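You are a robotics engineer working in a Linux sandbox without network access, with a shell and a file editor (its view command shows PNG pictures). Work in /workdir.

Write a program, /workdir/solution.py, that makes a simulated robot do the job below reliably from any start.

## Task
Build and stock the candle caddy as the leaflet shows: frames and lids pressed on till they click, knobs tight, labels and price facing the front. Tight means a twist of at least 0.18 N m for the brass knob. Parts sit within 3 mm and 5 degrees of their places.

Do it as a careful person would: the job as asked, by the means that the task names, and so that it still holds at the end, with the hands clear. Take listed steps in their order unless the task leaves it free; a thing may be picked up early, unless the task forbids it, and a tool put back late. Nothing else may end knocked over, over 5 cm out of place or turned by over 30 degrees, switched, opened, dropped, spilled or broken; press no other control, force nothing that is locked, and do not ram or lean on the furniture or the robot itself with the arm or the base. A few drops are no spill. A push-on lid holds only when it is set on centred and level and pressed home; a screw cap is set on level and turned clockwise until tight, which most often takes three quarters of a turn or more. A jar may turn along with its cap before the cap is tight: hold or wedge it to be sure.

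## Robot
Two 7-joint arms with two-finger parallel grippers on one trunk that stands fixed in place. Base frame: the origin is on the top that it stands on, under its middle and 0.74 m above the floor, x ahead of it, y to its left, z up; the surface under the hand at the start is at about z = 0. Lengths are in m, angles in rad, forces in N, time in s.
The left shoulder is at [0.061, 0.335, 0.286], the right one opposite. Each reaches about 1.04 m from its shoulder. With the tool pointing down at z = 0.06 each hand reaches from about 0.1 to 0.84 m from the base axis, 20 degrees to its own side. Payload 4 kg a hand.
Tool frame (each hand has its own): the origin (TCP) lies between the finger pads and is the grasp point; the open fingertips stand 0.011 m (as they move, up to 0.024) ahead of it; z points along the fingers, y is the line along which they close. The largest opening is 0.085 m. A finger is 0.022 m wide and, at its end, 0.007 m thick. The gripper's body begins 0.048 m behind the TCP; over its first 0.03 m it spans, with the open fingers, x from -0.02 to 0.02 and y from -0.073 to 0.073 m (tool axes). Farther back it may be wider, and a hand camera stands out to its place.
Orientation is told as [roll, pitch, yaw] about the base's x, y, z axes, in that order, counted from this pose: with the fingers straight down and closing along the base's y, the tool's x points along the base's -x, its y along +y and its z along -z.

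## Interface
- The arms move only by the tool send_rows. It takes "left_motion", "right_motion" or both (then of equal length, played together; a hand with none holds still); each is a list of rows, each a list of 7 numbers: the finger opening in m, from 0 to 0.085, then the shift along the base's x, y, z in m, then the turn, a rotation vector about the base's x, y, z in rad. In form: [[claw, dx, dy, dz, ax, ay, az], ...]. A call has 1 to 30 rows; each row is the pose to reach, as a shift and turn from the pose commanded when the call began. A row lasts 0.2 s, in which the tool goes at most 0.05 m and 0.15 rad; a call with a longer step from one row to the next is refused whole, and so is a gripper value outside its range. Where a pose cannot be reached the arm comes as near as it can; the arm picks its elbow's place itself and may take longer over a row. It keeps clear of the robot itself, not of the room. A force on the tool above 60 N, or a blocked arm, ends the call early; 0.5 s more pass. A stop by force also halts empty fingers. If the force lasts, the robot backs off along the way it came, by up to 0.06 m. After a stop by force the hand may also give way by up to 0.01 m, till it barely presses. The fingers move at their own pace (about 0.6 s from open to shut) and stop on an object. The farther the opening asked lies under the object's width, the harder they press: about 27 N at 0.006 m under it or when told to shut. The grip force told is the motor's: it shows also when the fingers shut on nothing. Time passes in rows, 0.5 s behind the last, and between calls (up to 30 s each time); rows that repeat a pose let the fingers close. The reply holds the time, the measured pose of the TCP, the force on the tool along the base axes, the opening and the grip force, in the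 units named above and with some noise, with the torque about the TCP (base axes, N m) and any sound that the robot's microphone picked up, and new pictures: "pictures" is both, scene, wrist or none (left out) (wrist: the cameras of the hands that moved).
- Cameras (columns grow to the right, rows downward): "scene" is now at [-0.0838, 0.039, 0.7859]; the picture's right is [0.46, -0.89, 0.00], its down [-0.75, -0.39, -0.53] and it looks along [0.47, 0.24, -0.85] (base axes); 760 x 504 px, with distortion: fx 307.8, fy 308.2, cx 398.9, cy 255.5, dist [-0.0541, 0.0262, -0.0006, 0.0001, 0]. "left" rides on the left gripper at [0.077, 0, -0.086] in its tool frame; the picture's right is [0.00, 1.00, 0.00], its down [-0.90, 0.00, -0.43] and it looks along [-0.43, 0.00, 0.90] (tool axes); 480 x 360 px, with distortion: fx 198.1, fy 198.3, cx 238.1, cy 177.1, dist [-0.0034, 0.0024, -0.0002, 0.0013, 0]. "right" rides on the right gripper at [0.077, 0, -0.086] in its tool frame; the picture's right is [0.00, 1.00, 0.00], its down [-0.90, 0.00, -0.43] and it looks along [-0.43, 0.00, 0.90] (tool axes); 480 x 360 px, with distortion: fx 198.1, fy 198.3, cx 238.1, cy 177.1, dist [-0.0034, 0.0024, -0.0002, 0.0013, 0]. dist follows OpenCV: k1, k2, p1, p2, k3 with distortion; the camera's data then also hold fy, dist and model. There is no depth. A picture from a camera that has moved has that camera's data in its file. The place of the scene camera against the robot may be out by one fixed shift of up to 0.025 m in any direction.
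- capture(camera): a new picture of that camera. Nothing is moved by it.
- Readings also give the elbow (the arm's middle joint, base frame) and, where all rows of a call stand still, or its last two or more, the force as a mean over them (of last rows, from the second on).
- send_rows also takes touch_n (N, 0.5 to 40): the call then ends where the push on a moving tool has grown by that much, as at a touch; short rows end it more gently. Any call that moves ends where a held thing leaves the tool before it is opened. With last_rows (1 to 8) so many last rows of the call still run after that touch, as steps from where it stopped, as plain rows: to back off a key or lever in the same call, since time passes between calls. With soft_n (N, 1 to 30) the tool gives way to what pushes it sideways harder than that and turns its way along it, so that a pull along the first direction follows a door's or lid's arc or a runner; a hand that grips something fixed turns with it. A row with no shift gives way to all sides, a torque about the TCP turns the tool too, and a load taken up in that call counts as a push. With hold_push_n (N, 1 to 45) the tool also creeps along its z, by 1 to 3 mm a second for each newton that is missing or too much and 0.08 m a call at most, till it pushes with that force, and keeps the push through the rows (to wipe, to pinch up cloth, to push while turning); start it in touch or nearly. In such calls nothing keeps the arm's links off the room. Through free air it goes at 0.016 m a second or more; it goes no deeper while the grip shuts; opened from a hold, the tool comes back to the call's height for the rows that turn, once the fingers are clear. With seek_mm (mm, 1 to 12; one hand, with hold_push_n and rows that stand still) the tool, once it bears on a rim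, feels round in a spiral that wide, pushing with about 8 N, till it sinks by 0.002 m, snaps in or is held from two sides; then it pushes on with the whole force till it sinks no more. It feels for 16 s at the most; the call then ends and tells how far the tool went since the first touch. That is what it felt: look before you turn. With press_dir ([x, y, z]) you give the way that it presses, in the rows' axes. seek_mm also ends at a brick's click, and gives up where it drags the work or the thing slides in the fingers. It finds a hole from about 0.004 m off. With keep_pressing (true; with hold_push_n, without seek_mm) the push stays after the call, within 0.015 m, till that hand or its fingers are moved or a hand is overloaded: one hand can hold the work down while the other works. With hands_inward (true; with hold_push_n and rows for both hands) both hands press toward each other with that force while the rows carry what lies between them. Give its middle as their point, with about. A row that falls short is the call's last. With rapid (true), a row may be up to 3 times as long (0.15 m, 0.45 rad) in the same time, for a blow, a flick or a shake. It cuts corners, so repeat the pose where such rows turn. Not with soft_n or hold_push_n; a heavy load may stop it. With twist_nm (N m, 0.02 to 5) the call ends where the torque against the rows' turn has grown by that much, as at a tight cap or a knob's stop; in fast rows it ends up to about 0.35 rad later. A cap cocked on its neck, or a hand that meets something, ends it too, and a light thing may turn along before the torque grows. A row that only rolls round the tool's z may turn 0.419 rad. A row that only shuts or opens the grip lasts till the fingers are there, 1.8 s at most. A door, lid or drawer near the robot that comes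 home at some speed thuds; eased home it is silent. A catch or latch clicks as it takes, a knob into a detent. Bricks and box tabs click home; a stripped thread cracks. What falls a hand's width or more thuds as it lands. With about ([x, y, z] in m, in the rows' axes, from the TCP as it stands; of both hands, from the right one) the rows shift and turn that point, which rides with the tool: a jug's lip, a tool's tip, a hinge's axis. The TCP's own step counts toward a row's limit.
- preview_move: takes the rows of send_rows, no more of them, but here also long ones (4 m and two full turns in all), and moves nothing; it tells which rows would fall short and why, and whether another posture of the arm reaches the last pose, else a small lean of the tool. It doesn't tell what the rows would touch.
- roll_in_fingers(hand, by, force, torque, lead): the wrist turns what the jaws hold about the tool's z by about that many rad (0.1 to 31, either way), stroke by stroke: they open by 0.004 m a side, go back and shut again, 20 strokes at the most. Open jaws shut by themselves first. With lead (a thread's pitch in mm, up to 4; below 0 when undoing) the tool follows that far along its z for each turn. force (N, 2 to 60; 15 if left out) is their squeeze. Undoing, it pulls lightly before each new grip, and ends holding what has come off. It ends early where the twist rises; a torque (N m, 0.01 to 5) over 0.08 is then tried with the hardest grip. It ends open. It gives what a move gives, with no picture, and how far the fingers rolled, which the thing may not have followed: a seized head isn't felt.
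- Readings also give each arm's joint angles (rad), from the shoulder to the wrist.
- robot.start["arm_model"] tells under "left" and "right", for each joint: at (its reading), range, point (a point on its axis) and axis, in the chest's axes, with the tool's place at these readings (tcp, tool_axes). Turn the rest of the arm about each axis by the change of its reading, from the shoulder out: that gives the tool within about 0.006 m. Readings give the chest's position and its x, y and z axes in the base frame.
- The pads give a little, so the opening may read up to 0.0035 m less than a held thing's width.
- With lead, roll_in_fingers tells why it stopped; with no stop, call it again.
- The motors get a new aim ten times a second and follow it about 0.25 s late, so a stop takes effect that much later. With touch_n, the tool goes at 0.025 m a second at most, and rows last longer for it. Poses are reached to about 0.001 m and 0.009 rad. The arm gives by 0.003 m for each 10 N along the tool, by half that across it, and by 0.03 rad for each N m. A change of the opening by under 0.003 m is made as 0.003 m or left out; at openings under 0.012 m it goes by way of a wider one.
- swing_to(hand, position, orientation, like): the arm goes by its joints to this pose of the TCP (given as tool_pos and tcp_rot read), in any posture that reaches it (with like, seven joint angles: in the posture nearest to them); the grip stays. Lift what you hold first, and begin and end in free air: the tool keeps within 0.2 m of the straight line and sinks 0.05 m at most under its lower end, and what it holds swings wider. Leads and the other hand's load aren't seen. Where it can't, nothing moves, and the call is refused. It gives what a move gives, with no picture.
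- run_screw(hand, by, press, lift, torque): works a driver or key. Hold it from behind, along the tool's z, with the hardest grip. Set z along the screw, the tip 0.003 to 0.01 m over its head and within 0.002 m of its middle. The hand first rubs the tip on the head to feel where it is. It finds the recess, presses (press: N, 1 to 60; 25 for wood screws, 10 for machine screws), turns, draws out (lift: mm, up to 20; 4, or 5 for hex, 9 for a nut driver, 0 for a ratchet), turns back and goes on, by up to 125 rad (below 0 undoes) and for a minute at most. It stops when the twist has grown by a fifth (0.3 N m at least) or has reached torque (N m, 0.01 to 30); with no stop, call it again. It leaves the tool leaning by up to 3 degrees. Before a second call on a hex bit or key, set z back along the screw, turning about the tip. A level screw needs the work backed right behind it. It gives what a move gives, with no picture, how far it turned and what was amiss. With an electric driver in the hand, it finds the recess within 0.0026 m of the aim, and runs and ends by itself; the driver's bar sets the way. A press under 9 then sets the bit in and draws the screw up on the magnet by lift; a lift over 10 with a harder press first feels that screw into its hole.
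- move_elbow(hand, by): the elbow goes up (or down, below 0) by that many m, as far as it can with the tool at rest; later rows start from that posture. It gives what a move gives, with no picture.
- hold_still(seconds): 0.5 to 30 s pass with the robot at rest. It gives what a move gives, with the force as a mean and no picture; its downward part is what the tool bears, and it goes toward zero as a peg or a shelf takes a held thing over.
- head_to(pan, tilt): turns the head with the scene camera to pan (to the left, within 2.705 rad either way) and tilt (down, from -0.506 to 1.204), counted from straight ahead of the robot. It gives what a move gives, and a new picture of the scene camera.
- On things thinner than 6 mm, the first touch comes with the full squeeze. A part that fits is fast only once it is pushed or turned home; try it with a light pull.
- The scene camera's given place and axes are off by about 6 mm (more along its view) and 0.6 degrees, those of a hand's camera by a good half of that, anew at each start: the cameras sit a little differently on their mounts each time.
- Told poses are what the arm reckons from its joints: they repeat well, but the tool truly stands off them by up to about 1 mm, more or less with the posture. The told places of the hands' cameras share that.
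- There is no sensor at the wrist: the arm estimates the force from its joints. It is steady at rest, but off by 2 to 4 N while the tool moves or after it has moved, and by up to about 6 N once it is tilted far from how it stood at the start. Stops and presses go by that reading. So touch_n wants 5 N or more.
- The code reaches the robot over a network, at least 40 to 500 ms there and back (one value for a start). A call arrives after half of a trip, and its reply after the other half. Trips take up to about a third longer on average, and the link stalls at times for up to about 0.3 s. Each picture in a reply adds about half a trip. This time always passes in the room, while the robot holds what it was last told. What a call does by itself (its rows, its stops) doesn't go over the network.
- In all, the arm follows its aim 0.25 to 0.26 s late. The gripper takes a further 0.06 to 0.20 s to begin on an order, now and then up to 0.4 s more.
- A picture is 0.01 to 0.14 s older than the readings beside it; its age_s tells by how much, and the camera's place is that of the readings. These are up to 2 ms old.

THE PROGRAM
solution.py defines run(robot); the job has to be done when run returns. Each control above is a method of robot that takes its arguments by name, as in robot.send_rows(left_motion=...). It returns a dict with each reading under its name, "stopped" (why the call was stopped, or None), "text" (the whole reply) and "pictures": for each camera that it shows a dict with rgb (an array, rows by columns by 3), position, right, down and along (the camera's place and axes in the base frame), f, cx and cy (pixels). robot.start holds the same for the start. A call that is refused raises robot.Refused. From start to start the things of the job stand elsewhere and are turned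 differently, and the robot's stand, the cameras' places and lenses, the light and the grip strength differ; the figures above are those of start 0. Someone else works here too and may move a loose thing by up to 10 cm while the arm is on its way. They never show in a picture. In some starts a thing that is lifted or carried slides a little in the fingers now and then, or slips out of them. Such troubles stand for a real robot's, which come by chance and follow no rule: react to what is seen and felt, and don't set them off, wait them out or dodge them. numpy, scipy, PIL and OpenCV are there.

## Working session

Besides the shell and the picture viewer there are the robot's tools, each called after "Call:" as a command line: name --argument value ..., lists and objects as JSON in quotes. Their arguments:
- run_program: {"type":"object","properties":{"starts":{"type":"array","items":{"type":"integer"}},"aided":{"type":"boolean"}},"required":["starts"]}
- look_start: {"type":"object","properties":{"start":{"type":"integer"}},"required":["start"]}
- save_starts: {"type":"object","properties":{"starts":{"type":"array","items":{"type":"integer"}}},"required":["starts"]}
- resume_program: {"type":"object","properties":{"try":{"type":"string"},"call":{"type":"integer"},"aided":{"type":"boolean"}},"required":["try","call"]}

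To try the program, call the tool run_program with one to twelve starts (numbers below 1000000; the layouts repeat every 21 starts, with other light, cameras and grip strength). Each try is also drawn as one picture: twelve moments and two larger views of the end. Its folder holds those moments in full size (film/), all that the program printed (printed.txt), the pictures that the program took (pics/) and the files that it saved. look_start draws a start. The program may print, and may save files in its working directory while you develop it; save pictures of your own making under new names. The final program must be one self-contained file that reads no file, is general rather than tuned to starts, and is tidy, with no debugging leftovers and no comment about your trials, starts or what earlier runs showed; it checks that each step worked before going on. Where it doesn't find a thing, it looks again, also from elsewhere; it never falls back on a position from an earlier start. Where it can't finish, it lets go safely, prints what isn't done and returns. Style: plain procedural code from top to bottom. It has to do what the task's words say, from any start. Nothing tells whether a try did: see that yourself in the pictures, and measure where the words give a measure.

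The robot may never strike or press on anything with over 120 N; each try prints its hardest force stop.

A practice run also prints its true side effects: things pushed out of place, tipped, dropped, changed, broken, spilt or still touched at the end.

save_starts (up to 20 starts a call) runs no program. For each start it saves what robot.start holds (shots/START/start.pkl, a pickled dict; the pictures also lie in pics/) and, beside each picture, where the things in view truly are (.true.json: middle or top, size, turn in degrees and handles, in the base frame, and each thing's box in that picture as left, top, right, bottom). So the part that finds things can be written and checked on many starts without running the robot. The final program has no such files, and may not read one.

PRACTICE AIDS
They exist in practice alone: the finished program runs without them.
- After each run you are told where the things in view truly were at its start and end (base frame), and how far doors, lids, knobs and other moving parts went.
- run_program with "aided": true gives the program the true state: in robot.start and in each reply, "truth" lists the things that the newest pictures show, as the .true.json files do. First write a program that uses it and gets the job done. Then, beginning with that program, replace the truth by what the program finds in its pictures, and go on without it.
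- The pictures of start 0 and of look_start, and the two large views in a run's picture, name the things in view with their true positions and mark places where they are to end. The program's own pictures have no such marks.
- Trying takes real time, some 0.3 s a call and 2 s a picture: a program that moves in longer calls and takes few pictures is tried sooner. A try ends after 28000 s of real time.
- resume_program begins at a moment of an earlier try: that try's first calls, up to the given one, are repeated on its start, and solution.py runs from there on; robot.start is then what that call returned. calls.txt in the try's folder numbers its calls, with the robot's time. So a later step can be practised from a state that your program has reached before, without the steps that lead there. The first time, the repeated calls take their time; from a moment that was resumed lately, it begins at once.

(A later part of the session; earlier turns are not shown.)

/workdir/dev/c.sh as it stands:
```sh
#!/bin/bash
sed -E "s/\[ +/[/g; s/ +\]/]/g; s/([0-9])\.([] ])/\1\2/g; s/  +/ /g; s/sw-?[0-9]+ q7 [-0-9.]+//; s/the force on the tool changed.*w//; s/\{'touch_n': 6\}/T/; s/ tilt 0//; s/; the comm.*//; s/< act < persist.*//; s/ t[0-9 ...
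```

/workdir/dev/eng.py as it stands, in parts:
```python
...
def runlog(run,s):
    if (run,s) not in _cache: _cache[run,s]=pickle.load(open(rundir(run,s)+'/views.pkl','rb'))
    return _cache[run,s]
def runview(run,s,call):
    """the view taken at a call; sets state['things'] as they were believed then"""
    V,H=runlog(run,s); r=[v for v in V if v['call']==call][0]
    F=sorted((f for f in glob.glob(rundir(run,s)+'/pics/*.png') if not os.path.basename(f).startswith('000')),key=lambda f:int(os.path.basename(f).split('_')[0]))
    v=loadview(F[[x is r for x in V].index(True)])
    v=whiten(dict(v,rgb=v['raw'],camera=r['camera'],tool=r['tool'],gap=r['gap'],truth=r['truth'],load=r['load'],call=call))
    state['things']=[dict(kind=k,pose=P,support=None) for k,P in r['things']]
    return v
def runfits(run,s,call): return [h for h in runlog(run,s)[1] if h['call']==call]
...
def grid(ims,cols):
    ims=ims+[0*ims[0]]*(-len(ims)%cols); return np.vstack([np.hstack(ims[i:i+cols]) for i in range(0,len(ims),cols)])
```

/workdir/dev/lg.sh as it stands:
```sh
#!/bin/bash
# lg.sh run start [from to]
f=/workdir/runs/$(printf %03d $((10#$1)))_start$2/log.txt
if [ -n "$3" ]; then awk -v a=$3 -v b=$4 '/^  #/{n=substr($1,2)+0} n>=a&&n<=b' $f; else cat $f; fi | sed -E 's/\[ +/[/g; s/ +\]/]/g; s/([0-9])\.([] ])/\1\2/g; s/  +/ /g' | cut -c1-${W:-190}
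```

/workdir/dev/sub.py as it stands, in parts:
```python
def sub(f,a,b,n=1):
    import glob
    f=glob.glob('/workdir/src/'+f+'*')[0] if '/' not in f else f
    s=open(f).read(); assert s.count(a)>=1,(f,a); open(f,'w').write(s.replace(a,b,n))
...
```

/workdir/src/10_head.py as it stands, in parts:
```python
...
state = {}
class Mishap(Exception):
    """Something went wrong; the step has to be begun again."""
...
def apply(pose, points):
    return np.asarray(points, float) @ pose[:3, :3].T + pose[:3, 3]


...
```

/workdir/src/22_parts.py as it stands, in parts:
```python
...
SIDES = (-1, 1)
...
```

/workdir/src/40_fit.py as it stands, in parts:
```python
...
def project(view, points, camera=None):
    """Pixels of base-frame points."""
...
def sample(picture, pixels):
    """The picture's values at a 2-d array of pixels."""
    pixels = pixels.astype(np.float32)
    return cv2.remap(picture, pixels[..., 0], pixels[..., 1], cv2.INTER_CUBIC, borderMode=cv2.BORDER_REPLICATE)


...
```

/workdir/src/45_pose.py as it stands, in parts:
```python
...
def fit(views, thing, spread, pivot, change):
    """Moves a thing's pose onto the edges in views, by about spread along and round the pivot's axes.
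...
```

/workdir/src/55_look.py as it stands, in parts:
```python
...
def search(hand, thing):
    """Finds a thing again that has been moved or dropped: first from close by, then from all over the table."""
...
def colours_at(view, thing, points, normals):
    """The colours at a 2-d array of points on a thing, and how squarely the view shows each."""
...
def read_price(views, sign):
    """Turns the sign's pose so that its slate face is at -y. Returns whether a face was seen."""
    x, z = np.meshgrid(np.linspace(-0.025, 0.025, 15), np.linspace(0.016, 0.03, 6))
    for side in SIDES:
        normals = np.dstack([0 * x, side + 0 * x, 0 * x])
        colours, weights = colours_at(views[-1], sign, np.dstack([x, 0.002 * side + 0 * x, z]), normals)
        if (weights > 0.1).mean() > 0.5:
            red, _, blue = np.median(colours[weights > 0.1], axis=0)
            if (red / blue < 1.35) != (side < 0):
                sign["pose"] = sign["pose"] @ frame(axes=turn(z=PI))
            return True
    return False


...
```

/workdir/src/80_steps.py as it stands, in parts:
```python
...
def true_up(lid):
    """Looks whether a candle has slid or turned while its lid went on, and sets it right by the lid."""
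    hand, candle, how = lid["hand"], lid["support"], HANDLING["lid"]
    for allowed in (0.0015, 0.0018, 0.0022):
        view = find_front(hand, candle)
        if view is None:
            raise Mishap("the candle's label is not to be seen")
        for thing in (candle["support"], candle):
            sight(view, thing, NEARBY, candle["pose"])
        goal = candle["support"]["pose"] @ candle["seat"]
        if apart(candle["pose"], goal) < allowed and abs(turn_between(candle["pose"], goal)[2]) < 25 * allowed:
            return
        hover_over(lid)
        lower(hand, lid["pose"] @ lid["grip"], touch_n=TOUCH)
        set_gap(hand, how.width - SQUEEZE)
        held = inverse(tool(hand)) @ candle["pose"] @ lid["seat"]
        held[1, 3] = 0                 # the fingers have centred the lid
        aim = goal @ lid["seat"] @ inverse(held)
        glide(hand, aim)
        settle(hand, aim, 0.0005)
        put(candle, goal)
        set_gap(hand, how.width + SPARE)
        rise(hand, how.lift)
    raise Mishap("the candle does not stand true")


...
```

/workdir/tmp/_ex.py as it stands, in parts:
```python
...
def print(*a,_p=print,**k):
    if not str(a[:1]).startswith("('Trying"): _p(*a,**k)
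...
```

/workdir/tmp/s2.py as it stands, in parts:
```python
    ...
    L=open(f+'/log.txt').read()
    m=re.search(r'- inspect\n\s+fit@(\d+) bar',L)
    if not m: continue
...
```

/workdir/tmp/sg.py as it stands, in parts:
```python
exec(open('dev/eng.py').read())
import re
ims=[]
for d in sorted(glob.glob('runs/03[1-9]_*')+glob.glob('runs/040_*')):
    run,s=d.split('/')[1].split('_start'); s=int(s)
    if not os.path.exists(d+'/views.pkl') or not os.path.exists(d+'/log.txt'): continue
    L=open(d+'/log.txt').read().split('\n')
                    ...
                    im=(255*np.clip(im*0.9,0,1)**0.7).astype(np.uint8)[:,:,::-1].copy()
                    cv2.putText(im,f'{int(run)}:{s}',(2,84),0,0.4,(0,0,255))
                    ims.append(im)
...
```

View /workdir/tmp/o.png

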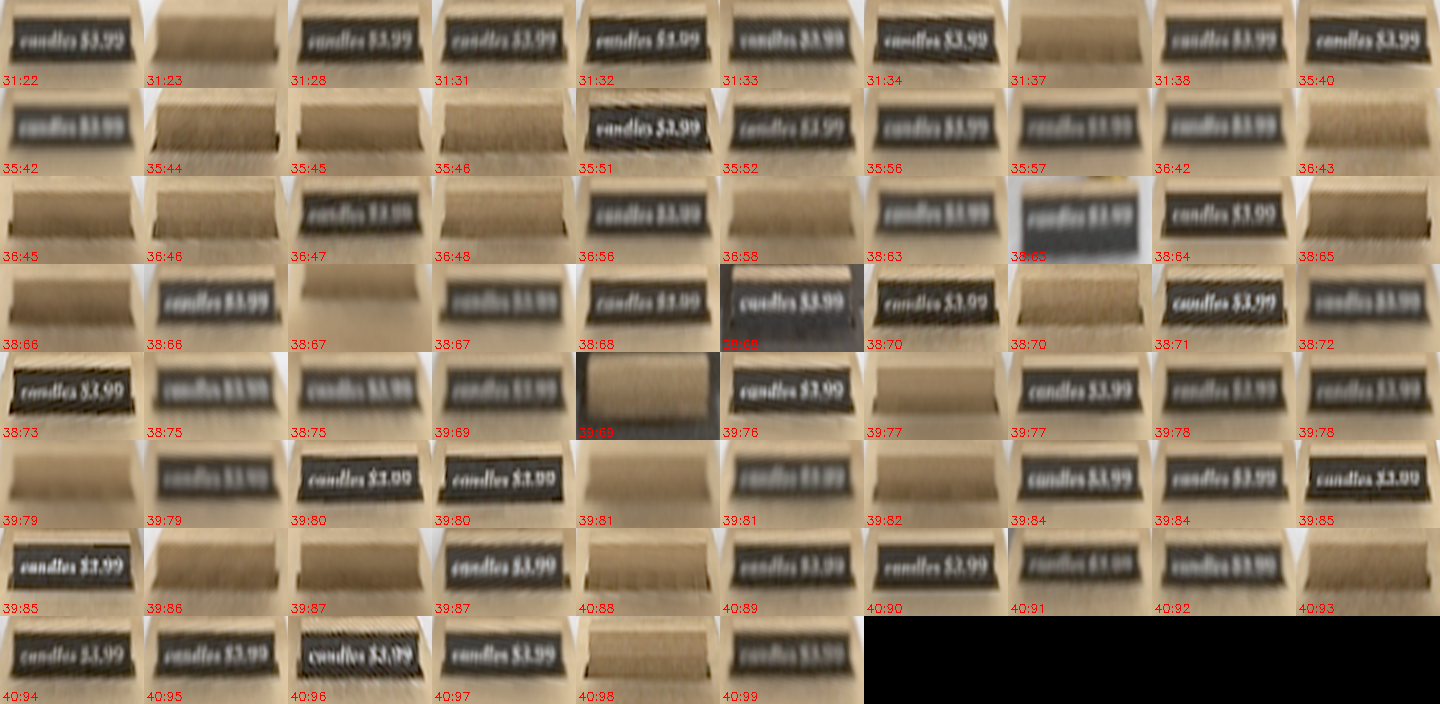

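```bash
cd /workdir; cat dev/sub.py; cat > tmp/sg2.py <<'EOF'
exec(open('dev/eng.py').read())
import re
ims=[]
for d in sorted(glob.glob('runs/03[5-9]_*')+glob.glob('runs/040_*')):
    run,s=d.split('/')[1].split('_start'); s=int(s)
    if not os.path.exists(d+'/views.pkl') or not os.path.exists(d+'/log.txt'): continue
    L=open(d+'/log.txt').read().split('\n')
    last=None
    for i,l in enumerate(L):
        if l.startswith(' - '): last=l
        m=re.match(r'\s+fit@(\d+) sign (.*)',l)
        if m and last==' - inspect':
            call=int(m.group(1))
            try:
                v=runview(run,s,call); h=runfits(run,s,call)[-1]
            except Exception as e: print(run,s,call,'ERR',e); continue
            if h.get('result') is None or 'full' not in h: continue
            state['things']=pickle.loads(pickle.dumps(h.get('full') or state['things']))
            sign=state['things'][h['index']]; sign['pose']=h['result']
            x, z = np.meshgrid(np.linspace(-0.025, 0.025, 15), np.linspace(0.016, 0.03, 6))
            out=''
            for side in SIDES:
                normals = np.dstack([0 * x, side + 0 * x, 0 * x])
                colours, weights = colours_at(v, sign, np.dstack([x, 0.002 * side + 0 * x, z]), normals)
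                if (weights > 0.0).mean() > 0.5:
                    c=np.median(colours[weights > 0.0], axis=0)
                    out+=f"{side} {c.round(2)} r-b {c[0]-c[2]:.2f} w {weights.mean():.2f} {(weights>0.1).mean():.2f}"
            print(run,s,call,out,m.group(2)[:12],m.group(2)[m.group(2).find('ERR'):])
            side=-1
            X,Z=np.meshgrid(np.linspace(-0.036,0.036,144)*-side,np.linspace(0.042,-0.002,88))
            im=sample(v['rgb'],project(v,apply(sign['pose'],np.dstack([X,0.002*side+0*X,Z]))))
            im=(255*np.clip(im*0.9,0,1)**0.7).astype(np.uint8)[:,:,::-1].copy()
            cv2.putText(im,f'{int(run)}:{s}',(2,84),0,0.4,(0,0,255))
            ims.append(im)
cv2.imwrite('tmp/o.png',grid(ims,10))
EOF
python3 tmp/sg2.py
```

```text
def sub(f,a,b,n=1):
    import glob
    f=glob.glob('/workdir/src/'+f+'*')[0] if '/' not in f else f
    s=open(f).read(); assert s.count(a)>=1,(f,a); open(f,'w').write(s.replace(a,b,n))
def between(f,a,b,new):
    import glob
    f=glob.glob('/workdir/src/'+f+'*')[0] if '/' not in f else f
    s=open(f).read(); i=s.index(a); j=s.index(b,i) if b else len(s); open(f,'w').write(s[:i]+new+s[j:])
035 40 579 -1 [0.19 0.18 0.18] r-b 0.00 w 0.47 1.00 q1.00 n102 x ERR 0.8 -0.1 -0.0 yaw -0.4 tilt 0
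035 42 647 -1 [0.26 0.26 0.25] r-b 0.01 w 0.40 1.00 q1.00 n106 x ERR 0.4 -0.8 -0.0 yaw -0.4 tilt 0
035 44 609 -1 [0.17 0.17 0.17] r-b 0.01 w 0.41 1.00 q1.00 n102 x ERR -0.5 0.2 -0.0 yaw -0.6 tilt 0
035 45 583 -1 [0.18 0.18 0.17] r-b 0.00 w 0.46 1.00 q1.00 n102 x ERR 1.3 -0.5 -0.0 yaw 0.5 tilt 0
035 46 840 -1 [0.2  0.2  0.21] r-b -0.00 w 0.43 1.00 q1.00 n99 x1 ERR -0.4 -0.2 -0.0 yaw -0.8 tilt 0
035 51 618 -1 [0.21 0.21 0.2 ] r-b 0.01 w 0.47 1.00 q1.00 n106 x ERR 0.1 0.8 0.0 yaw -0.3 tilt 0
035 52 663 -1 [0.19 0.19 0.18] r-b 0.01 w 0.46 1.00 q1.00 n102 x ERR -0.1 1.2 -0.0 yaw 0.1 tilt 0
035 56 557 -1 [0.29 0.29 0.28] r-b 0.01 w 0.43 1.00 q1.00 n98 x1 ERR -2.5 0.3 -0.0 yaw -0.1 tilt 8
035 57 583 -1 [0.25 0.25 0.25] r-b 0.00 w 0.43 1.00 q1.00 n102 x ERR 1.4 0.5 -0.0 yaw 0.8 tilt 0
036 42 580 -1 [0.3  0.29 0.27] r-b 0.03 w 0.36 1.00 q1.00 n80 x1 ERR -0.5 0.0 -0.0 yaw -0.2 tilt 0
036 43 620 -1 [0.26 0.26 0.24] r-b 0.03 w 0.38 1.00 q1.00 n98 x1 ERR 1.5 0.9 -0.0 yaw -0.9 tilt 0
036 45 585 -1 [0.18 0.18 0.17] r-b 0.01 w 0.46 1.00 q1.00 n102 x ERR 1.7 -0.5 -0.0 yaw -0.4 tilt 0
036 46 667 -1 [0.21 0.22 0.21] r-b -0.00 w 0.42 1.00 q1.00 n83 x1 ERR -0.7 0.1 -0.0 yaw 0.4 tilt 0
036 47 600 -1 [0.25 0.25 0.23] r-b 0.01 w 0.42 1.00 q1.00 n106 x ERR -1.3 1.2 -0.0 yaw 0.0 tilt 0
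036 48 718 -1 [0.17 0.18 0.17] r-b -0.00 w 0.43 1.00 q1.00 n102 x ERR -0.9 0.5 -0.0 yaw -0.0 tilt 1
036 56 569 -1 [0.22 0.21 0.21] r-b 0.01 w 0.38 1.00 q1.00 n102 x ERR -1.2 -0.1 -0.0 yaw -0.9 tilt 0
036 58 630 -1 [0.25 0.24 0.23] r-b 0.01 w 0.42 1.00 q1.00 n102 x ERR -0.8 0.7 -0.0 yaw -0.4 tilt 0
038 63 1021 -1 [0.28 0.27 0.26] r-b 0.02 w 0.44 1.00 q1.00 n106 x ERR -0.5 0.3 -0.0 yaw 0.4 tilt 0
038 66 353 -1 [0.2  0.19 0.19] r-b 0.01 w 0.46 1.00 q1.00 n106 x ERR 0.4 1.3 -0.0 yaw -0.3 tilt 0
038 67 930 -1 [0.3  0.29 0.29] r-b 0.01 w 0.42 1.00 q1.00 n98 x1 ERR -0.9 0.2 -0.0 yaw -0.1 tilt 0
038 68 385 -1 [0.21 0.2  0.19] r-b 0.02 w 0.44 1.00 q1.00 n106 x ERR 0.2 0.9 -0.0 yaw -0.4 tilt 0
038 70 1477 -1 [0.18 0.18 0.17] r-b 0.01 w 0.45 1.00 q1.00 n106 x ERR 0.3 0.4 -0.0 yaw 0.3 tilt 0
038 75 508 -1 [0.29 0.29 0.28] r-b 0.01 w 0.37 1.00 q1.00 n106 x ERR -0.8 0.4 -0.0 yaw -0.2 tilt 0
039 76 754 -1 [0.18 0.17 0.15] r-b 0.02 w 0.44 1.00 q1.00 n104 x ERR -0.2 -0.1 -0.0 yaw 0.5 tilt 0
039 77 829 -1 [0.2  0.2  0.19] r-b 0.02 w 0.41 1.00 q1.00 n108 x ERR 1.4 0.9 -0.0 yaw 0.8 tilt 0
039 78 899 -1 [0.24 0.23 0.22] r-b 0.03 w 0.43 1.00 q1.00 n106 x ERR -0.1 -0.3 -0.0 yaw -0.3 tilt 0
039 79 809 -1 [0.24 0.24 0.23] r-b 0.01 w 0.43 1.00 q1.00 n106 x ERR -0.6 0.4 -0.0 yaw 0.2 tilt 0
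039 80 737 -1 [0.19 0.19 0.19] r-b -0.01 w 0.45 1.00 q1.00 n106 x ERR 0.4 -0.3 -0.0 yaw 0.0 tilt 0
039 81 1006 -1 [0.19 0.19 0.18] r-b 0.02 w 0.43 1.00 q1.00 n108 x ERR 0.4 -0.2 -0.0 yaw 0.3 tilt 0
039 82 1220 -1 [0.21 0.21 0.2 ] r-b 0.01 w 0.43 1.00 q1.00 n106 x ERR 0.3 0.1 -0.0 yaw -0.1 tilt 0
039 84 863 -1 [0.21 0.2  0.19] r-b 0.02 w 0.42 1.00 q1.00 n106 x ERR 0.2 -0.2 -0.0 yaw -0.7 tilt 0
039 85 996 -1 [0.18 0.18 0.17] r-b 0.01 w 0.42 1.00 q1.00 n106 x ERR -0.2 0.9 -0.0 yaw -0.0 tilt 0
039 86 673 -1 [0.22 0.21 0.19] r-b 0.03 w 0.41 1.00 q1.00 n106 x ERR 0.9 0.9 -0.0 yaw 0.2 tilt 0
039 87 681 -1 [0.2  0.18 0.18] r-b 0.01 w 0.44 1.00 q1.00 n106 x ERR -1.1 -0.6 -0.0 yaw 0.2 tilt 0
040 88 1023 -1 [0.2  0.2  0.19] r-b 0.00 w 0.43 1.00 q1.00 n106 x ERR -1.2 0.6 -0.0 yaw 0.0 tilt 0
040 89 785 -1 [0.23 0.23 0.22] r-b 0.01 w 0.44 1.00 q1.00 n106 x ERR -1.4 -0.0 -0.0 yaw 1.1 tilt 0
040 90 937 -1 [0.19 0.18 0.18] r-b 0.01 w 0.45 1.00 q1.00 n106 x ERR -1.1 -0.1 -0.0 yaw 0.3 tilt 0
040 91 733 -1 [0.56 0.44 0.29] r-b 0.27 w 0.43 1.00 q0.56 n56 x5 ERR -0.4 -0.1 -0.0 yaw -179.9 tilt 0
040 92 1552 -1 [0.23 0.23 0.22] r-b 0.01 w 0.42 1.00 q1.00 n102 x ERR 0.5 -0.3 -0.0 yaw 0.2 tilt 0
040 93 851 -1 [0.17 0.16 0.15] r-b 0.01 w 0.44 1.00 q1.00 n106 x ERR 0.6 -1.6 -0.0 yaw 0.1 tilt 0
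040 94 1365 -1 [0.5  0.39 0.25] r-b 0.25 w 0.45 1.00 q1.00 n106 x ERR -0.3 0.1 -0.0 yaw 179.6 tilt 0
040 95 2098 -1 [0.18 0.18 0.17] r-b 0.01 w 0.44 1.00 q1.00 n104 x ERR -0.4 -0.9 -0.0 yaw -0.1 tilt 0
040 96 709 -1 [0.21 0.21 0.21] r-b 0.00 w 0.39 1.00 q1.00 n102 x ERR -0.2 1.1 0.0 yaw 0.6 tilt 0
040 98 734 -1 [0.2  0.19 0.18] r-b 0.01 w 0.39 1.00 q1.00 n102 x ERR -1.4 -0.6 -0.0 yaw 0.2 tilt 0
040 99 761 -1 [0.26 0.26 0.24] r-b 0.02 w 0.43 1.00 q1.00 n106 x ERR 0.8 0.1 0.0 yaw 0.0 tilt 0
```

```bash
cd /workdir; cat > tmp/ed1.py <<'EOF'
exec(open('dev/sub.py').read())
sub('55',"if (red / blue < 1.35) != (side < 0):","if (red - blue < 0.13) != (side < 0):")
sub('80','''        raise Mishap("the candle's label is not to be seen")
    pose, askew''','''        raise Mishap("the candle's label is not to be seen")
    if kind == "sign":
        read_price([view], thing)
    pose, askew''')
EOF
python3 tmp/ed1.py; grep -n "MISHAP\|== install\|DROP" runs/040_start89/log.txt | cut -c1-140 | tail -40; dev/lg.sh 40 89 585 625 | dev/c.sh
```

```text
82:== install brown candle call 80 t149 real 137 cpu 13
110:>>> DROP brown candle carry 0.47 [460.6 312.2  89.5] [ -0.   -0.  112.3]
113:!!! MISHAP ('the brown candle has slipped out',) call 103 travel < set_down < bring < install < act < persist
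157:== install green candle call 139 t260 real 266 cpu 30
180:>>> DROP green candle carry 0.14 [321.3 476.1  90.1] [  0.2  -0.1 146.2]
183:!!! MISHAP ('the green candle has slipped out',) call 158 travel < set_down < bring < install < act < persist
232:== install brown candle call 197 t368 real 397 cpu 48
254:>>> DROP brown candle lift 0.66 [303.5 567.7  39.3] [  0.    0.  -71.7]
257:!!! MISHAP ('the brown candle has slipped out',) call 216 glide < rise < fetch < take_up < bring < install < act < persist
305:== install lid call 253 t479 real 522 cpu 65
361:== install lid call 291 t537 real 575 cpu 67
401:== install lid call 316 t575 real 613 cpu 68
442:== install frame call 343 t616 real 654 cpu 70
465:== install frame call 361 t648 real 682 cpu 70
488:== install tier call 379 t679 real 713 cpu 71
518:== install green candle call 403 t719 real 751 cpu 72
548:== install brown candle call 424 t751 real 783 cpu 73
569:>>> DROP brown candle lift 0.59 [457.  659.3  35.5] [ -0.    0.  179.3]
572:!!! MISHAP ('the brown candle has slipped out',) call 442 glide < rise < fetch < take_up < bring < install < act < persist
626:== install lid call 487 t855 real 891 cpu 85
642:>>> DROP lid carry 0.22 [543.  -38.1 138. ] [ 0.1 -0.1 90. ]
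645:!!! MISHAP ('the lid has slipped out',) call 501 travel < set_down < bring < install < act < persist
700:== install lid call 548 t957 real 990 cpu 95
753:== install bar call 587 t1017 real 1054 cpu 96
770:!!! MISHAP ('the fingers have missed the bar',) call 598 fetch < take_up < bring < install < act < persist
790:!!! MISHAP ('the fingers have missed the bar',) call 613 fetch < take_up < bring < install < act < persist
809:!!! MISHAP ('the fingers have missed the bar',) call 627 fetch < take_up < bring < install < act < persist
828:!!! MISHAP ('the fingers have missed the bar',) call 641 fetch < take_up < bring < install < act < persist
847:!!! MISHAP ('the fingers have missed the bar',) call 655 fetch < take_up < bring < install < act < persist
865:!!! MISHAP ('the fingers have missed the bar',) call 667 fetch < take_up < bring < install < act < persist
884:!!! MISHAP ('the fingers have missed the bar',) call 681 fetch < take_up < bring < install < act < persist
903:!!! MISHAP ('the fingers have missed the bar',) call 695 fetch < take_up < bring < install < act < persist
922:!!! MISHAP ('the fingers have missed the bar',) call 709 fetch < take_up < bring < install < act < persist
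942:!!! MISHAP ('the fingers have missed the bar',) call 724 fetch < take_up < bring < install < act < persist
966:!!! MISHAP ('the bar has shifted in the fingers',) call 743 check_load < set_down < bring < install < act < persist
970:!!! MISHAP ('the bar has shifted in the fingers',) call 747 check_load < set_down < bring < install < act < persist
987:== install sign call 759 t1370 real 1395 cpu 116
 #585 l 4 p[390.6 264.3 275.1] F[-0 -1 1] gap64.5  J0.3,0.2
 fit@587 brown candle q0.98 n92 x1 moved [0.3 0.3 0] [0 0 -0] at [372.5 264.5 130.7] ERR -0.5 -0.5 -0.3 yaw -0.2
 front@587 True turned 0.3 off camera -11 ERR -0.5 -0.5 -0.3 yaw 0.0
 fit@587 tier q0.96 n188 x1 moved [-0.4 0.1 0] [-0 0 0] at [382.2 214.8 127.7] ERR -0.8 -0.2 -0.3 yaw -0.2
 fit@587 brown candle q0.98 n92 x1 moved [0.4 -0.1 0] [0 0 -0] at [372.5 264.6 130.7] ERR -0.5 -0.4 -0.3 yaw 0.0
== install bar call 587 real 1054 cpu 96
 - look_ahead
 plan bar [0.212 0.384] left e2.83 head 180 lean 0.4 0.9s
 #588 l 14 p[399.1 125.5 322.1] F[2 1 1] gap85.3  J0.7,-0.1
 fit@590 base q0.95 n194 x1 moved [0.1 -0.4 0] [-0 0 -4] at [382.3 216.4 -0] ERR 0.1 0.6 -0.0 yaw 0.2
 - make_way
 plan bar [0.212 0.384] left e2.94 head 180 lean 0.4 0.2s
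 - fetch
 plan bar [0.212 0.384] left e2.94 head 180 lean 0.4 0.2s
 #591 l 21 p[265 460.5 323] F[2 -1 2] gap37.6  J-0.2,0.6
 #592 l 9 p[225.6 476.6 107.8] F[2 -0 1] gap37.6  J-0.5,0.7
 fit@594 bar q0.95 n242 x4 moved [7.1 0.2 0] [-0 0 -9] at [211.2 377 0] ERR -0.8 -0.0 0.0 yaw 0.0
 plan bar [0.211 0.377] left e2.94 head 180 lean 0.4 0.5s
 #595 l 5 T p[225.4 469.5 27.7] F[1 1 1] gap37.6  J-0.6,0.5
 #596 l 1 p[225.4 469.6 27.8] F[1 1 1] gap14.5  J-0.6,0.5
 #597 l 1 p[225.4 469.6 27.8] F[1 1 1] gap37.6  J-0.6,0.5
 #598 l 5 p[225.6 469.6 108] F[1 -0 0] gap37.6  J-0.4,0.7
!!! MISHAP ('the fingers have missed the bar',) call 598 fetch < take_up < bring < install 
 - look_ahead
 plan bar [0.211 0.377] left e3.07 head 180 lean 0.2 0.2s
 #599 l 21 p[385.7 306.5 321.3] F[-1 0 1] gap84.8  J0.3,0.2
 #600 l 9 p[398 129.5 321] F[1 1 0] gap84.8  J0.6,-0.1
 fit@602 base q0.99 n214 x1 moved [-0.1 0.1 -0] [-0 -0 1] at [382.2 216.3 -0] ERR 0.0 0.5 -0.0 yaw 0.3
 - make_way
 plan bar [0.211 0.377] left e3.16 head 180 lean 0.2 0.2s
 - fetch
 plan bar [0.211 0.377] left e3.16 head 180 lean 0.2 0.2s
 #603 l 21 p[262.3 450.6 321.3] F[3 1 -0] gap38.4  J-0.1,0.5
 #604 l 9 p[225.2 465.4 107.5] F[1 0 3] gap38.4  J-0.3,0.6
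 fit@606 bar q0.58 n152 x21 moved [0.1 8 0] [0 -0 -15] at [219.1 375.6 0] ERR 15.1 89.6 0.0 yaw 0.2
 plan bar [0.219 0.376] left e1.74 head 180 lean 0.4 0.1s
 #607 l 6 T p[228.8 434 27.7] F[2 0 1] gap38.0  J-0.6,0.4
 #608 l 1 p[229.1 432.9 28.3] F[2 -1 2] gap38.4  J-0.6,0.4
 #609 l 1 p[229.1 433 28.3] F[2 -0 1] gap22.1  J-0.6,0.4
 fit@611 bar NONE q0.38 n81 x5 moved [0 -0.6 -0] [0 0 5] at [218.5 375.7 -0] ERR 14.5 89.7 -0.0 yaw 0.4
 #612 l 1 p[229.1 433 28.3] F[1 0 2] gap38.4  J-0.6,0.4
 #613 l 4 p[228.8 433 107.7] F[2 -2 1] gap38.4  J-0.4,0.6
!!! MISHAP ('the fingers have missed the bar',) call 613 fetch < take_up < bring < install 
 - look_ahead
 plan bar [0.219 0.376] left e2.14 head 180 lean 0.4 0.4s
 #614 l 21 p[366.8 301.8 322.8] F[1 0 0] gap85.3  J0.2,0.1
 #615 l 9 p[392.4 159.5 322.4] F[1 2 1] gap85.3  J0.6,-0.2
 fit@617 base q0.99 n194 x1 moved [-0.2 -0.2 0] [-0 -0 -1] at [382.4 216.1 -0] ERR 0.3 0.3 -0.0 yaw 0.2
 - make_way
 plan bar [0.219 0.376] left e2.24 head 180 lean 0.4 0.4s
 - fetch
 plan bar [0.219 0.376] left e2.24 head 180 lean 0.4 0.3s
 #618 l 21 p[260.9 420.6 322.3] F[0 -1 1] gap37.6  J-0.2,0.5
 #619 l 9 p[229.1 433.8 108.1] F[2 1 2] gap37.6  J-0.4,0.6
 fit@621 bar q0.68 n170 x21 moved [0 -0.1 0] [-0 -0 0] at [219 375.6 0] ERR 15.0 89.6 0.0 yaw 0.2
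 plan bar [0.219 0.376] left e2.15 head 180 lean 0.4 0.3s
 #622 l 5 T p[228.7 433.4 28] F[2 -2 -0] gap37.6  J-0.5,0.4
 #623 l 1 p[228.6 433.4 27.9] F[2 -1 -0] gap22.1  J-0.5,0.4
 fit@625 bar NONE q0.37 n77 x5 moved [0 -1 -0] [0 0 7] at [218 375.8 -0] ERR 15.0 89.8 -0.0 yaw 0.6
```

```bash
cd /workdir; cat > tmp/qs.py <<'EOF'
import glob,re,collections,numpy as np,os
S=collections.defaultdict(list)
for d in sorted(glob.glob('runs/03[5-9]_*')+glob.glob('runs/04*_*')):
    if not os.path.exists(d+'/log.txt'): continue
    last=None;prev=''
    for l in open(d+'/log.txt'):
        if l.startswith(' - '): last=l.split()[1]
        m=re.match(r'\s+fit@(\d+) ([a-z ]+?) (HELD )?(NONE )?q(\S+) n(\d+) x(\d+).*ERR (\S+) (\S+) (\S+) yaw (\S+)',l)
        if m:
            k=m.group(2).split()[-1]; e=np.hypot(float(m.group(8)),float(m.group(9)))
            ctx=last+('-held' if m.group(3) else '')
            if last=='fetch': ctx+= '-grip' if re.search(r' [lr] 1 ',prev) else ''
            S[k,ctx].append((float(m.group(5)),int(m.group(6)),e,bool(m.group(4)),d[5:],m.group(1)))
        elif l.startswith('  #'): prev=l
for key in sorted(S):
    if key[1].split('-')[0] not in('fetch','look_ahead','search'): continue
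    v=S[key]; good=[x[0] for x in v if x[2]<4 and not x[3]]; bad=[x for x in v if x[2]>=6 and not x[3]]
    print(key,len(good),np.percentile(good,[0,2,5,10,50]).round(2) if good else '','BAD',[(x[0],x[1],round(x[2]),x[4].replace('_start',':'),x[5]) for x in bad][:6])
EOF
python3 tmp/qs.py; grep -h -A0 "examined" runs/0{38,39,40}_*/log.txt | wc -l; grep -h -A12 "examine bar" runs/0{38,39,40}_*/log.txt | grep examined
```

```text
647
    examined@837 (1, 0) q0.43 n164 | (0, 0) q0.55 n257 -> None 24s
    examined@847 (1, 0) q0.45 n175 | (0, 0) q0.72 n332 -> [200.8 196.   -0. ] [-0.  -0.  81.9] 21s
    examined@272 (0, 0) q0.95 n450 | (1, 0) q0.48 n186 -> [119.9  93.9   0. ] [   0.    -0.  -101.2] 29s
    examined@260 (0, 0) q0.98 n459 | (1, 0) q0.66 n252 -> [265.4 258.9   0. ] [ 0.  -0.  78.9] 22s
    examined@832 (0, 0) q0.94 n412 | (1, 0) q0.52 n196 -> [198.4 240.1   0. ] [-0.   0.  85.8] 28s
    examined@840 (0, 0) q0.99 n457 | (1, 0) q0.65 n257 -> [181.4 273.1  -0. ] [ 0.  -0.  90.3] 20s
    examined@843 (0, 0) q0.93 n431 | (1, 0) q0.56 n216 -> [161.1 357.2  -0. ] [-0.  -0.  91.8] 28s
    examined@299 (0, 0) q0.96 n451 | (1, 0) q0.55 n212 -> [232.3 236.3   0. ] [-0.   0.  84.5] 24s
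    examined@624 (0, 0) q0.98 n462 | (1, 0) q0.62 n233 -> [226.2 245.5   0. ] [-0.   0.  89.5] 19s
    examined@570 (0, 0) q0.58 n270 -> None 20s
    examined@580 (0, 0) q0.99 n538 | (1, 0) q0.50 n201 -> [164.4 284.8   0. ] [ 0.   0.  92.2] 20sTraceback (most recent call last):
  File "/workdir/tmp/qs.py", line 11, in <module>
    ctx=last+('-held' if m.group(3) else '')
        ~~~~^^~~~~~~~~~~~~~~~~~~~~~~~~~~~~~~
TypeError: unsupported operand type(s) for +: 'NoneType' and 'str'
```

```bash
cd /workdir; cat src/50_find.py; grep -v "^Trying" runs/040_start89/printed.txt | head -20
```

```text
# ---------------------------------------------------------------- finding things on the table

# Mean and spread of log brightness, log red/green and log green/blue, with the table as white.
TINTS = {"table": ((-0.15, 0.0, 0.01), (0.25, 0.03, 0.05)), "floor": ((-0.2, 0.03, 0.15), (0.2, 0.03, 0.05)),
         "iron": ((-1.35, 0.07, 0.1), (0.35, 0.05, 0.08)), "brown": ((-0.95, 0.22, 0.18), (0.35, 0.07, 0.09)),
         "green": ((-0.95, -0.1, 0.13), (0.35, 0.06, 0.09)), "oak": ((-0.4, 0.19, 0.33), (0.2, 0.045, 0.06)),
         "brass": ((-0.6, 0.23, 0.85), (0.35, 0.08, 0.25)), "wax": ((-0.42, 0.09, 0.18), (0.15, 0.025, 0.035))}
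# How each kind looks from above: at which height it shows its outline, in which tints, and its least score.
LOOKS = {"base": (0.0109, ("iron",), 0.55), "tier": (0.002, ("iron",), 0.55), "bar": (0.012, ("brown",), 0.45),
         "rack": (0.026, ("oak",), 0.45), "stand": (0.015, ("oak",), 0.45), "lid": (0.015, ("oak",), 0.6),
         "knob": (0.014, ("brass",), 0.4), "candle": (0.045, ("brown", "green", "wax"), 0.43),
         "frame": (0.006, ("iron",), 0.3), "sign": (0.002, ("iron", "oak"), 0.3)}
CELL = 0.004
GRID = np.stack(np.meshgrid(np.arange(0.0, 0.74, CELL), np.arange(-0.42, 0.86, CELL)), -1)
TABLE_TOP = (np.linalg.norm(GRID, axis=2) > 0.08) & (GRID[..., 0] < 0.66) & (GRID[..., 1] > WALL)


def tints_in(view):
    """For each pixel the odds of each tint, and whether the gripper and the things known in the view leave it free."""
    if "tints" not in view:
        rgb = cv2.GaussianBlur(view["rgb"], (0, 0), 0.6) + 0.02
        features = np.log(np.stack([rgb.mean(2), rgb[..., 0] / rgb[..., 1], rgb[..., 1] / rgb[..., 2]], -1))
        odds = {name: (1 + (((features - mean) / spread) ** 2).sum(2) / 6) ** -4.5 / np.prod(spread)
                for name, (mean, spread) in TINTS.items()}
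        total = sum(odds.values()) + 1
        view["tints"] = {name: (odd / total).astype(np.float32) for name, odd in odds.items()}
        rows, columns = rgb.shape[:2]
        pixels = np.stack(np.meshgrid(np.arange(2, columns, 4), np.arange(2, rows, 4)), -1)
        free = np.isinf(cast(view, [(hand_solids(view["gap"]), view["tool"])] + view.get("known", []), pixels)[1])
        view["free"] = cv2.resize(cv2.erode(free.astype(np.float32), np.ones((3, 3))), (columns, rows))
    return view["tints"], view["free"]


def share_at(views, tints, points):
    """The share of the tints at a 2-d array of points, as the views have it together, and how well each is seen."""
    total, weights = 0, 0
    for view in views:
        odds, free = tints_in(view)
        pixels, eye = project(view, points), view["camera"][:3, 3]
        weight = (sample(free, pixels) > 0.9) * in_picture(view, pixels, 2) * (
            eye[2] / np.linalg.norm(points - eye, axis=2)) ** 4
        total, weights = total + weight * sample(sum(odds[tint] for tint in tints), pixels), weights + weight
    return (total / (weights + 1e-6)).astype(np.float32), weights


def sightings(views, kind, axes=np.eye(3)):
    """Poses at which the views show the outline of a kind with its axes turned so, each with a score, the best first."""
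    height, tints, _ = LOOKS[family(kind)]
    rest, radius = resting(kind, axes), np.linalg.norm(np.abs(axes[:2]) @ BOUNDS[kind]["half"])
    height = height if axes[2, 2] > 0.5 else middle_of(kind, rest)[2, 3]
    size = int((radius + 0.02) / CELL)
    x, y = np.meshgrid(*[CELL * np.arange(-size, size + 1)] * 2)
    beyond = gaps_to(SHAPES[kind], apply(inverse(rest), np.dstack([x, y, 0 * x + height])).reshape(-1, 3))
    inside, band = np.clip(0.3 - beyond / CELL, 0, 1), (beyond > 0.004) & (beyond < 0.016)
    if kind == "lid" and axes[2, 2] < -0.5:            # only a pale ring shows round its white plug
        out, tints = np.hypot(x, y).ravel(), ("oak", "wax", "brown")
        inside, band = np.exp(-((out - 0.022) / 0.002) ** 2), band * 0.25 + (out < 0.014)
    share, weights = share_at(views, tints, np.dstack([GRID, np.full(GRID.shape[:2], height)]))
    pattern = (inside / inside.sum() - band / band.sum()).reshape(x.shape)
    yaws = [0.0] if is_round(kind) and abs(axes[2, 2]) > 0.5 else around(int(2 * PI * radius / 0.008))
    scores = [cv2.filter2D(share, -1, cv2.warpAffine(
        pattern, cv2.getRotationMatrix2D((size, size), -np.degrees(yaw), 1), x.shape), borderType=cv2.BORDER_CONSTANT)
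        for yaw in yaws]
    score, turned = np.max(scores, 0) * (weights > 0.02) * state["open"], np.argmax(scores, 0)
    peaks = np.argwhere((score > 0.15) & (score == cv2.dilate(score, np.ones((9, 9)))))
    found = [(score[i, j], upright(*GRID[i, j], 0, yaws[turned[i, j]]) @ rest) for i, j in peaks]
    return sorted(found, key=lambda sighting: -sighting[0])


def mean_share(views, tints, pose, x, y, z):
    """The share of the tints in a box, given by its ranges in a thing's frame."""
    points = np.stack(np.meshgrid(*(np.linspace(*span, 5) for span in (x, y, z))), -1).reshape(5, -1, 3)
    share, weights = share_at(views, tints, apply(pose, points))
    return (share * weights).sum() / (weights.sum() + 1e-6)


def colour_fits(views, kind, pose):
    """Whether a candle at a pose has the colour of a kind."""
    green, brown = (mean_share(views, (tint,), pose, (-0.018, 0.018), (-0.018, 0.018), (0.005, 0.05))
                    for tint in ("green", "brown"))
    return family(kind) != "candle" or (green > 0.6 * brown) == (kind == "green candle")


def holder_in_front(views, pose):
    """The base's pose, turned so that its sign holder is where the views show it."""
    return max((pose @ frame((0, shift, 0), turn(z=flip)) for flip in (0, PI) for shift in (-0.004, 0, 0.004)),
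               key=lambda p: mean_share(views, ("iron",), p, (-0.025, 0.025), (-0.062, -0.056), (0.01, 0.016))
               - mean_share(views, ("iron",), p, (-0.025, 0.025), (0.056, 0.062), (0.01, 0.016)) - apart(p, pose))


def taken(pose, things):
    """Whether one of the things stands at a place."""
    return any(gaps_to([BOUNDS[thing["kind"]]], apply(inverse(thing["pose"]), [(*pose[:2, 3], 0.01)])) < 0.008
               for thing in things)


def spot(views, kind, known, strictness):
    """The upright sightings of a kind that none of the known things explains, the best first."""
    poses = [pose for score, pose in sightings(views, kind)
             if score > strictness * LOOKS[family(kind)][2] and not taken(pose, known) and colour_fits(views, kind, pose)]
    return [holder_in_front(views, pose) for pose in poses] if kind == "base" else poses

FAILED ['handle bar']
```

```bash
cd /workdir; sed -i "s/last=None;prev/last='cal';prev/" tmp/qs.py; python3 tmp/qs.py
```

```text
('bar', 'fetch') 63 [0.86 0.92 0.93 0.93 0.98] BAD [(0.79, 227, 19, '038:63', '854'), (0.58, 152, 91, '040:89', '606'), (0.68, 170, 91, '040:89', '621'), (0.69, 172, 91, '040:89', '635'), (0.59, 153, 91, '040:89', '649'), (0.59, 154, 91, '040:89', '663')]
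('bar', 'fetch-grip') 59 [0.57 0.63 0.67 0.72 0.83] BAD [(0.54, 79, 17, '038:63', '859'), (0.76, 125, 87, '040:89', '738'), (0.53, 59, 71, '040:94', '530')]
('bar', 'search') 7 [1. 1. 1. 1. 1.] BAD [(0.79, 154, 70, '040:94', '559')]
('base', 'fetch') 4 [0.77 0.77 0.78 0.79 0.86] BAD []
('base', 'look_ahead') 125 [0.87 0.9  0.91 0.92 0.96] BAD []
('base', 'search') 11 [0.78 0.79 0.8  0.81 0.84] BAD []
('candle', 'fetch') 422 [0.49 0.57 0.59 0.62 0.88] BAD [(0.81, 38, 30, '039:86', '426'), (0.6, 21, 29, '039:87', '376'), (0.44, 56, 32, '040:91', '713')]
('candle', 'fetch-grip') 275 [0.53 0.6  0.64 0.69 0.83] BAD []
('candle', 'search') 47 [0.64 0.66 0.71 0.74 0.94] BAD [(0.87, 41, 31, '040:88', '542'), (0.87, 40, 31, '040:90', '517'), (0.56, 32, 31, '040:99', '416')]
('frame', 'fetch') 116 [0.88 0.93 0.94 0.95 0.98] BAD []
('frame', 'fetch-grip') 116 [0.71 0.8  0.84 0.86 0.95] BAD []
('frame', 'search') 21 [0.93 0.94 0.95 0.97 1.  ] BAD [(0.56, 24, 104, '038:70', '975'), (0.56, 24, 103, '038:70', '1212')]
('knob', 'fetch') 202 [0.64 0.74 0.76 0.81 0.92] BAD []
('knob', 'fetch-grip') 100 [0.75 0.83 0.86 0.88 0.94] BAD []
('knob', 'search') 14 [0.62 0.62 0.62 0.63 0.76] BAD [(1.0, 25, 12, '040:88', '890')]
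('lid', 'fetch') 244 [0.91 0.97 0.98 0.99 1.  ] BAD [(1.0, 73, 116, '035:40', '165'), (1.0, 74, 131, '035:40', '213'), (1.0, 75, 109, '035:42', '174'), (1.0, 73, 129, '035:42', '174'), (1.0, 23, 110, '035:42', '223'), (1.0, 75, 145, '035:42', '439')]
('lid', 'fetch-grip') 194 [0.56 0.6  0.63 0.68 0.92] BAD [(0.84, 62, 116, '035:40', '169'), (0.64, 41, 133, '035:40', '217'), (0.81, 62, 129, '035:42', '178'), (0.7, 55, 145, '035:42', '443'), (0.85, 64, 107, '035:43', '232'), (0.96, 69, 112, '035:44', '161')]
('lid', 'search') 9 [0.97 0.97 0.98 0.99 1.  ] BAD [(1.0, 32, 69, '038:64', '119'), (1.0, 32, 103, '038:65', '123'), (1.0, 31, 144, '038:66', '126'), (1.0, 33, 123, '039:78', '205'), (1.0, 33, 135, '039:78', '295'), (1.0, 31, 171, '039:79', '231')]
('sign', 'fetch') 68 [0.75 0.77 0.77 0.82 0.91] BAD []
('sign', 'fetch-grip') 70 [0.67 0.72 0.92 0.96 1.  ] BAD []
('sign', 'search') 10 [0.89 0.9  0.92 0.94 0.98] BAD [(0.79, 33, 14, '038:68', '292'), (0.99, 71, 17, '038:68', '322'), (0.85, 40, 7, '038:68', '354'), (0.77, 27, 18, '038:71', '912'), (0.92, 12, 18, '038:71', '1044'), (0.92, 12, 18, '038:71', '1123')]
('tier', 'fetch') 53 [0.97 0.97 0.97 0.98 0.99] BAD []
('tier', 'fetch-grip') 58 [0.53 0.55 0.69 0.73 0.88] BAD []
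('tier', 'search') 13 [1. 1. 1. 1. 1.] BAD []
```

```bash
cd /workdir; grep -h "MISHAP" runs/0{27,31,35,36,38,39,40}_*/log.txt | sed -E 's/call [0-9]+//; s/< (act|persist|take_up|bring|install).*//' | sort | uniq -c | sort -rn | head -50; dev/lg.sh 40 94 515 600 | dev/c.sh | grep -v "^ #" | head -70
```

```text
     55 !!! MISHAP ('the sign is nowhere to be seen',)  search < recover 
     55 !!! MISHAP ('the lid is nowhere to be seen',)  search < recover 
     55 !!! MISHAP ('the frame is nowhere to be seen',)  search < recover 
     30 !!! MISHAP ('the lid has slipped out',)  glide < rise < fetch 
     26 !!! MISHAP ('no hand can bring the sign to its place',)  stopover 
     25 !!! MISHAP ('the knob is nowhere to be seen',)  search < recover 
     24 !!! MISHAP ('the brown candle is nowhere to be seen',)  search < recover 
     23 !!! MISHAP ('the left hand fell short',)  follow < swing < travel < views_round < look_ahead 
     23 !!! MISHAP ('the left hand fell short',)  follow < lower < true_up 
     22 !!! MISHAP ('no hand can bring the green candle to its place',)  stopover < stand_up 
     18 !!! MISHAP ('the brown candle has slipped out',)  glide < rise < fetch 
     15 !!! MISHAP ('the left hand fell short',)  follow < travel < views_round < search < recover 
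     14 !!! MISHAP ('the sign has slipped out',)  glide < rise < fetch 
     14 !!! MISHAP ('the knob has slipped out',)  glide < rise < fetch 
     14 !!! MISHAP ('the brown candle is not where it was',)  sight < approach < fetch 
     13 !!! MISHAP ('the lid has slipped out',)  travel < set_down 
     13 !!! MISHAP ('the left hand fell short',)  follow < travel < views_round < look_ahead 
     13 !!! MISHAP ('the knob does not come tight',)  screw_on 
     12 !!! MISHAP ('the stud is not where it was',)  look_ahead 
     12 !!! MISHAP ('some parts are not to be seen',)  survey 
     11 !!! MISHAP ('no hand can bring the frame to its place',)  stopover < stand_up 
     11 !!! MISHAP ('no hand can bring the brown candle to its place',)  stopover < stand_up 
     10 !!! MISHAP ('the tier has slipped out',)  glide < rise < fetch 
     10 !!! MISHAP ('the fingers have missed the bar',)  fetch 
     10 !!! MISHAP ('the brown candle has slipped out',)  travel < set_down 
      9 !!! MISHAP ('the right hand has no clear way',)  set_out < travel < put_back < recover 
      9 !!! MISHAP ('the green candle is not where it was',)  sight < approach < fetch 
      8 !!! MISHAP ('the green candle has shifted in the fingers',)  check_load < set_down 
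      7 !!! MISHAP ('the frame has slipped out',)  glide < rise < fetch 
      6 !!! MISHAP ('the sign has slipped out',)  travel < set_down 
      6 !!! MISHAP ('the lid is not where it was',)  sight < approach < fetch 
      6 !!! MISHAP ('the green candle has slipped out',)  glide < rise < fetch 
      6 !!! MISHAP ('the frame has slipped out',)  travel < set_down 
      6 !!! MISHAP ('the bar has shifted in the fingers',)  check_load < set_down 
      5 !!! MISHAP ('the right hand fell short',)  follow < travel < look_ahead 
      5 !!! MISHAP ('the right hand fell short',)  follow < travel < approach < fetch 
      5 !!! MISHAP ('the green candle is nowhere to be seen',)  search < recover 
      5 !!! MISHAP ('the green candle has slipped out',)  travel < set_down 
      5 !!! MISHAP ('the fingers have missed the sign',)  fetch 
      5 !!! MISHAP ('the fingers have missed the lid',)  fetch 
      5 !!! MISHAP ('the bar has slipped out',)  glide < rise < fetch 
      4 !!! MISHAP ('the left hand fell short',)  follow < travel < overviews < search < recover 
      4 !!! MISHAP ('the frame is not where it was',)  sight < set_down 
      4 !!! MISHAP ('the brown candle has shifted in the fingers',)  check_load < set_down 
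      4 !!! MISHAP ('the brown candle does not sit right',)  inspect 
      3 !!! MISHAP ('the tier has slipped out',)  follow < glide < rise < fetch 
      3 !!! MISHAP ('the right hand fell short',)  follow < swing < park < travel < look_ahead 
      3 !!! MISHAP ('the knob has slipped out',)  travel < set_down 
      3 !!! MISHAP ('the knob does not go into its place',)  set_down 
      3 !!! MISHAP ('the green candle has slipped out',)  follow < glide < rise < fetch 
 - true_up
 - find_front
 fit@520 brown candle q0.98 n84 x1 moved [0.8 0.3 0] [0 0 0] at [298.8 283.5 130.7] ERR -0.2 -0.5 -0.3 yaw 0.2
 front@520 True turned -1.2 off camera 11 ERR -0.2 -0.5 -0.3 yaw -1.0
 fit@520 tier q0.99 n154 x1 moved [-0.7 -0.2 0] [-0 0 -2] at [290.6 233.1 127.7] ERR -0.4 -0.9 -0.3 yaw 0.3
 fit@520 brown candle q0.98 n82 x1 moved [0.7 0.3 0] [0 -0 0] at [298.8 283.5 130.7] ERR -0.2 -0.5 -0.3 yaw -1.1
== install bar call 520 real 839 cpu 78
 - look_ahead
 plan bar [0.16 0.356] left e3.04 head 180 lean 0.6 0.3s
 fit@523 base q0.99 n151 x1 moved [0.7 0.2 0] [-0 -0 -3] at [290.3 233.5 -0] ERR 0.2 0.3 -0.0 yaw 0.2
 - make_way
 plan bar [0.16 0.356] left e3.20 head 180 lean 0.6 0.2s
 - fetch
 plan bar [0.16 0.356] left e3.20 head 180 lean 0.6 0.3s
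 fit@526 bar q0.97 n261 x1 moved [1.5 -1.3 0] [0 0 -17] at [161.3 357.6 0] ERR 0.3 -0.4 0.0 yaw -0.2
 plan bar [0.161 0.358] left e2.82 head 180 lean 0.6 0.2s
 fit@530 bar q0.53 n59 x5 moved [-2.3 0.2 -0] [0 -0 2] at [161.1 355.3 -0] ERR -2.9 71.3 -0.0 yaw -0.1
 - set_down
 fit@534 bar HELD q0.44 n45 x11 moved [0 -0.2 0.1] [2 -3 -0] at [291.4 233.4 294.1] ERR 11.4 70.4 0.1 yaw 0.1
 fit@540 bar HELD NONE q0.35 n59 x11 moved [-1.6 -1 -7.3] [-5 -82 14] at [291.5 234.6 301.8] ERR 12.5 71.6 44.8 yaw -0.6 tilt 13
!!! MISHAP ('the bar has shifted in the fingers',) call 540 check_load < set_down < bring < install 
 - set_down
 fit@544 bar HELD NONE q0.35 n33 x11 moved [-0.6 -0.8 2.1] [10 23 2] at [291.9 235 292.2] ERR 12.9 71.0 36.2 yaw 0.1 tilt 13
!!! MISHAP ('the bar has shifted in the fingers',) call 544 check_load < set_down < bring < install 
 - put_back
 - set_down
 fit@548 bar HELD NONE q0.10 n16 x11 moved [-0.7 -1 -0.4] [3 -33 6] at [161.3 356.8 61.3] ERR -1.7 71.8 38.3 yaw -0.2 tilt 13
!!! MISHAP ('the bar has shifted in the fingers',) call 548 check_load < set_down < put_back < recover < persist
 - put_back
 - let_go
 - search
 TEXT ['left hand out of reach, approached as far as the arm can: row 1']
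 fit@559 bar q0.79 n154 x21 moved [-0 -0.9 0] [0 0 4] at [162 355.3 -0] ERR -2.0 70.3 -0.0 yaw 0.2
 - examine bar 3 [162 355.3 -0] [0 -0 92.2]
 TEXT ['left hand out of reach, approached as far as the arm can: row 1']
 TEXT ['left hand out of reach, approached as far as the arm can: row 1']
 examined@570 (0, 0) q0.58 n270 -> None 20s
 - examine bar 2 [164 284 0] [0 0 92.8]
 examined@580 (0, 0) q0.99 n538 | (1, 0) q0.50 n201 -> [164.4 284.8 0] [0 0 92.2] 20s
 TRUE middle err [0.4 -0.2 -0.1] yaw -88.0
 - look_ahead
 plan bar [0.164 0.285] left e2.94 head 180 lean 0.4 0.4s
 fit@583 base q0.91 n192 x21 moved [-0.3 -0.2 0] [-0 0 -0] at [290.5 233.1 -0] ERR 0.4 -0.1 -0.0 yaw 0.2
 - make_way
 plan bar [0.164 0.285] left e2.95 head 180 lean 0.4 0.3s
 - fetch
 plan bar [0.164 0.285] left e2.95 head 180 lean 0.4 0.4s
 fit@586 bar q0.97 n262 x1 moved [0.4 0.2 0] [-0 0 -0] at [164.2 285.3 0] ERR 0.2 0.3 0.0 yaw 0.2
 plan bar [0.164 0.285] left e2.90 head 180 lean 0.6 0.2s
 fit@590 bar q0.79 n125 x5 moved [-1.8 0.9 -0] [-0 -0 -4] at [163.3 283.4 -0] ERR -0.7 -1.6 -0.0 yaw -0.1
 - set_down
 fit@594 bar HELD q0.75 n117 x11 moved [-0.8 -0.4 0.6] [4 0 -0] at [290.7 233.5 293.9] ERR -0.3 -1.5 -0.1 yaw 0.2
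 - let_go
 - inspect
```

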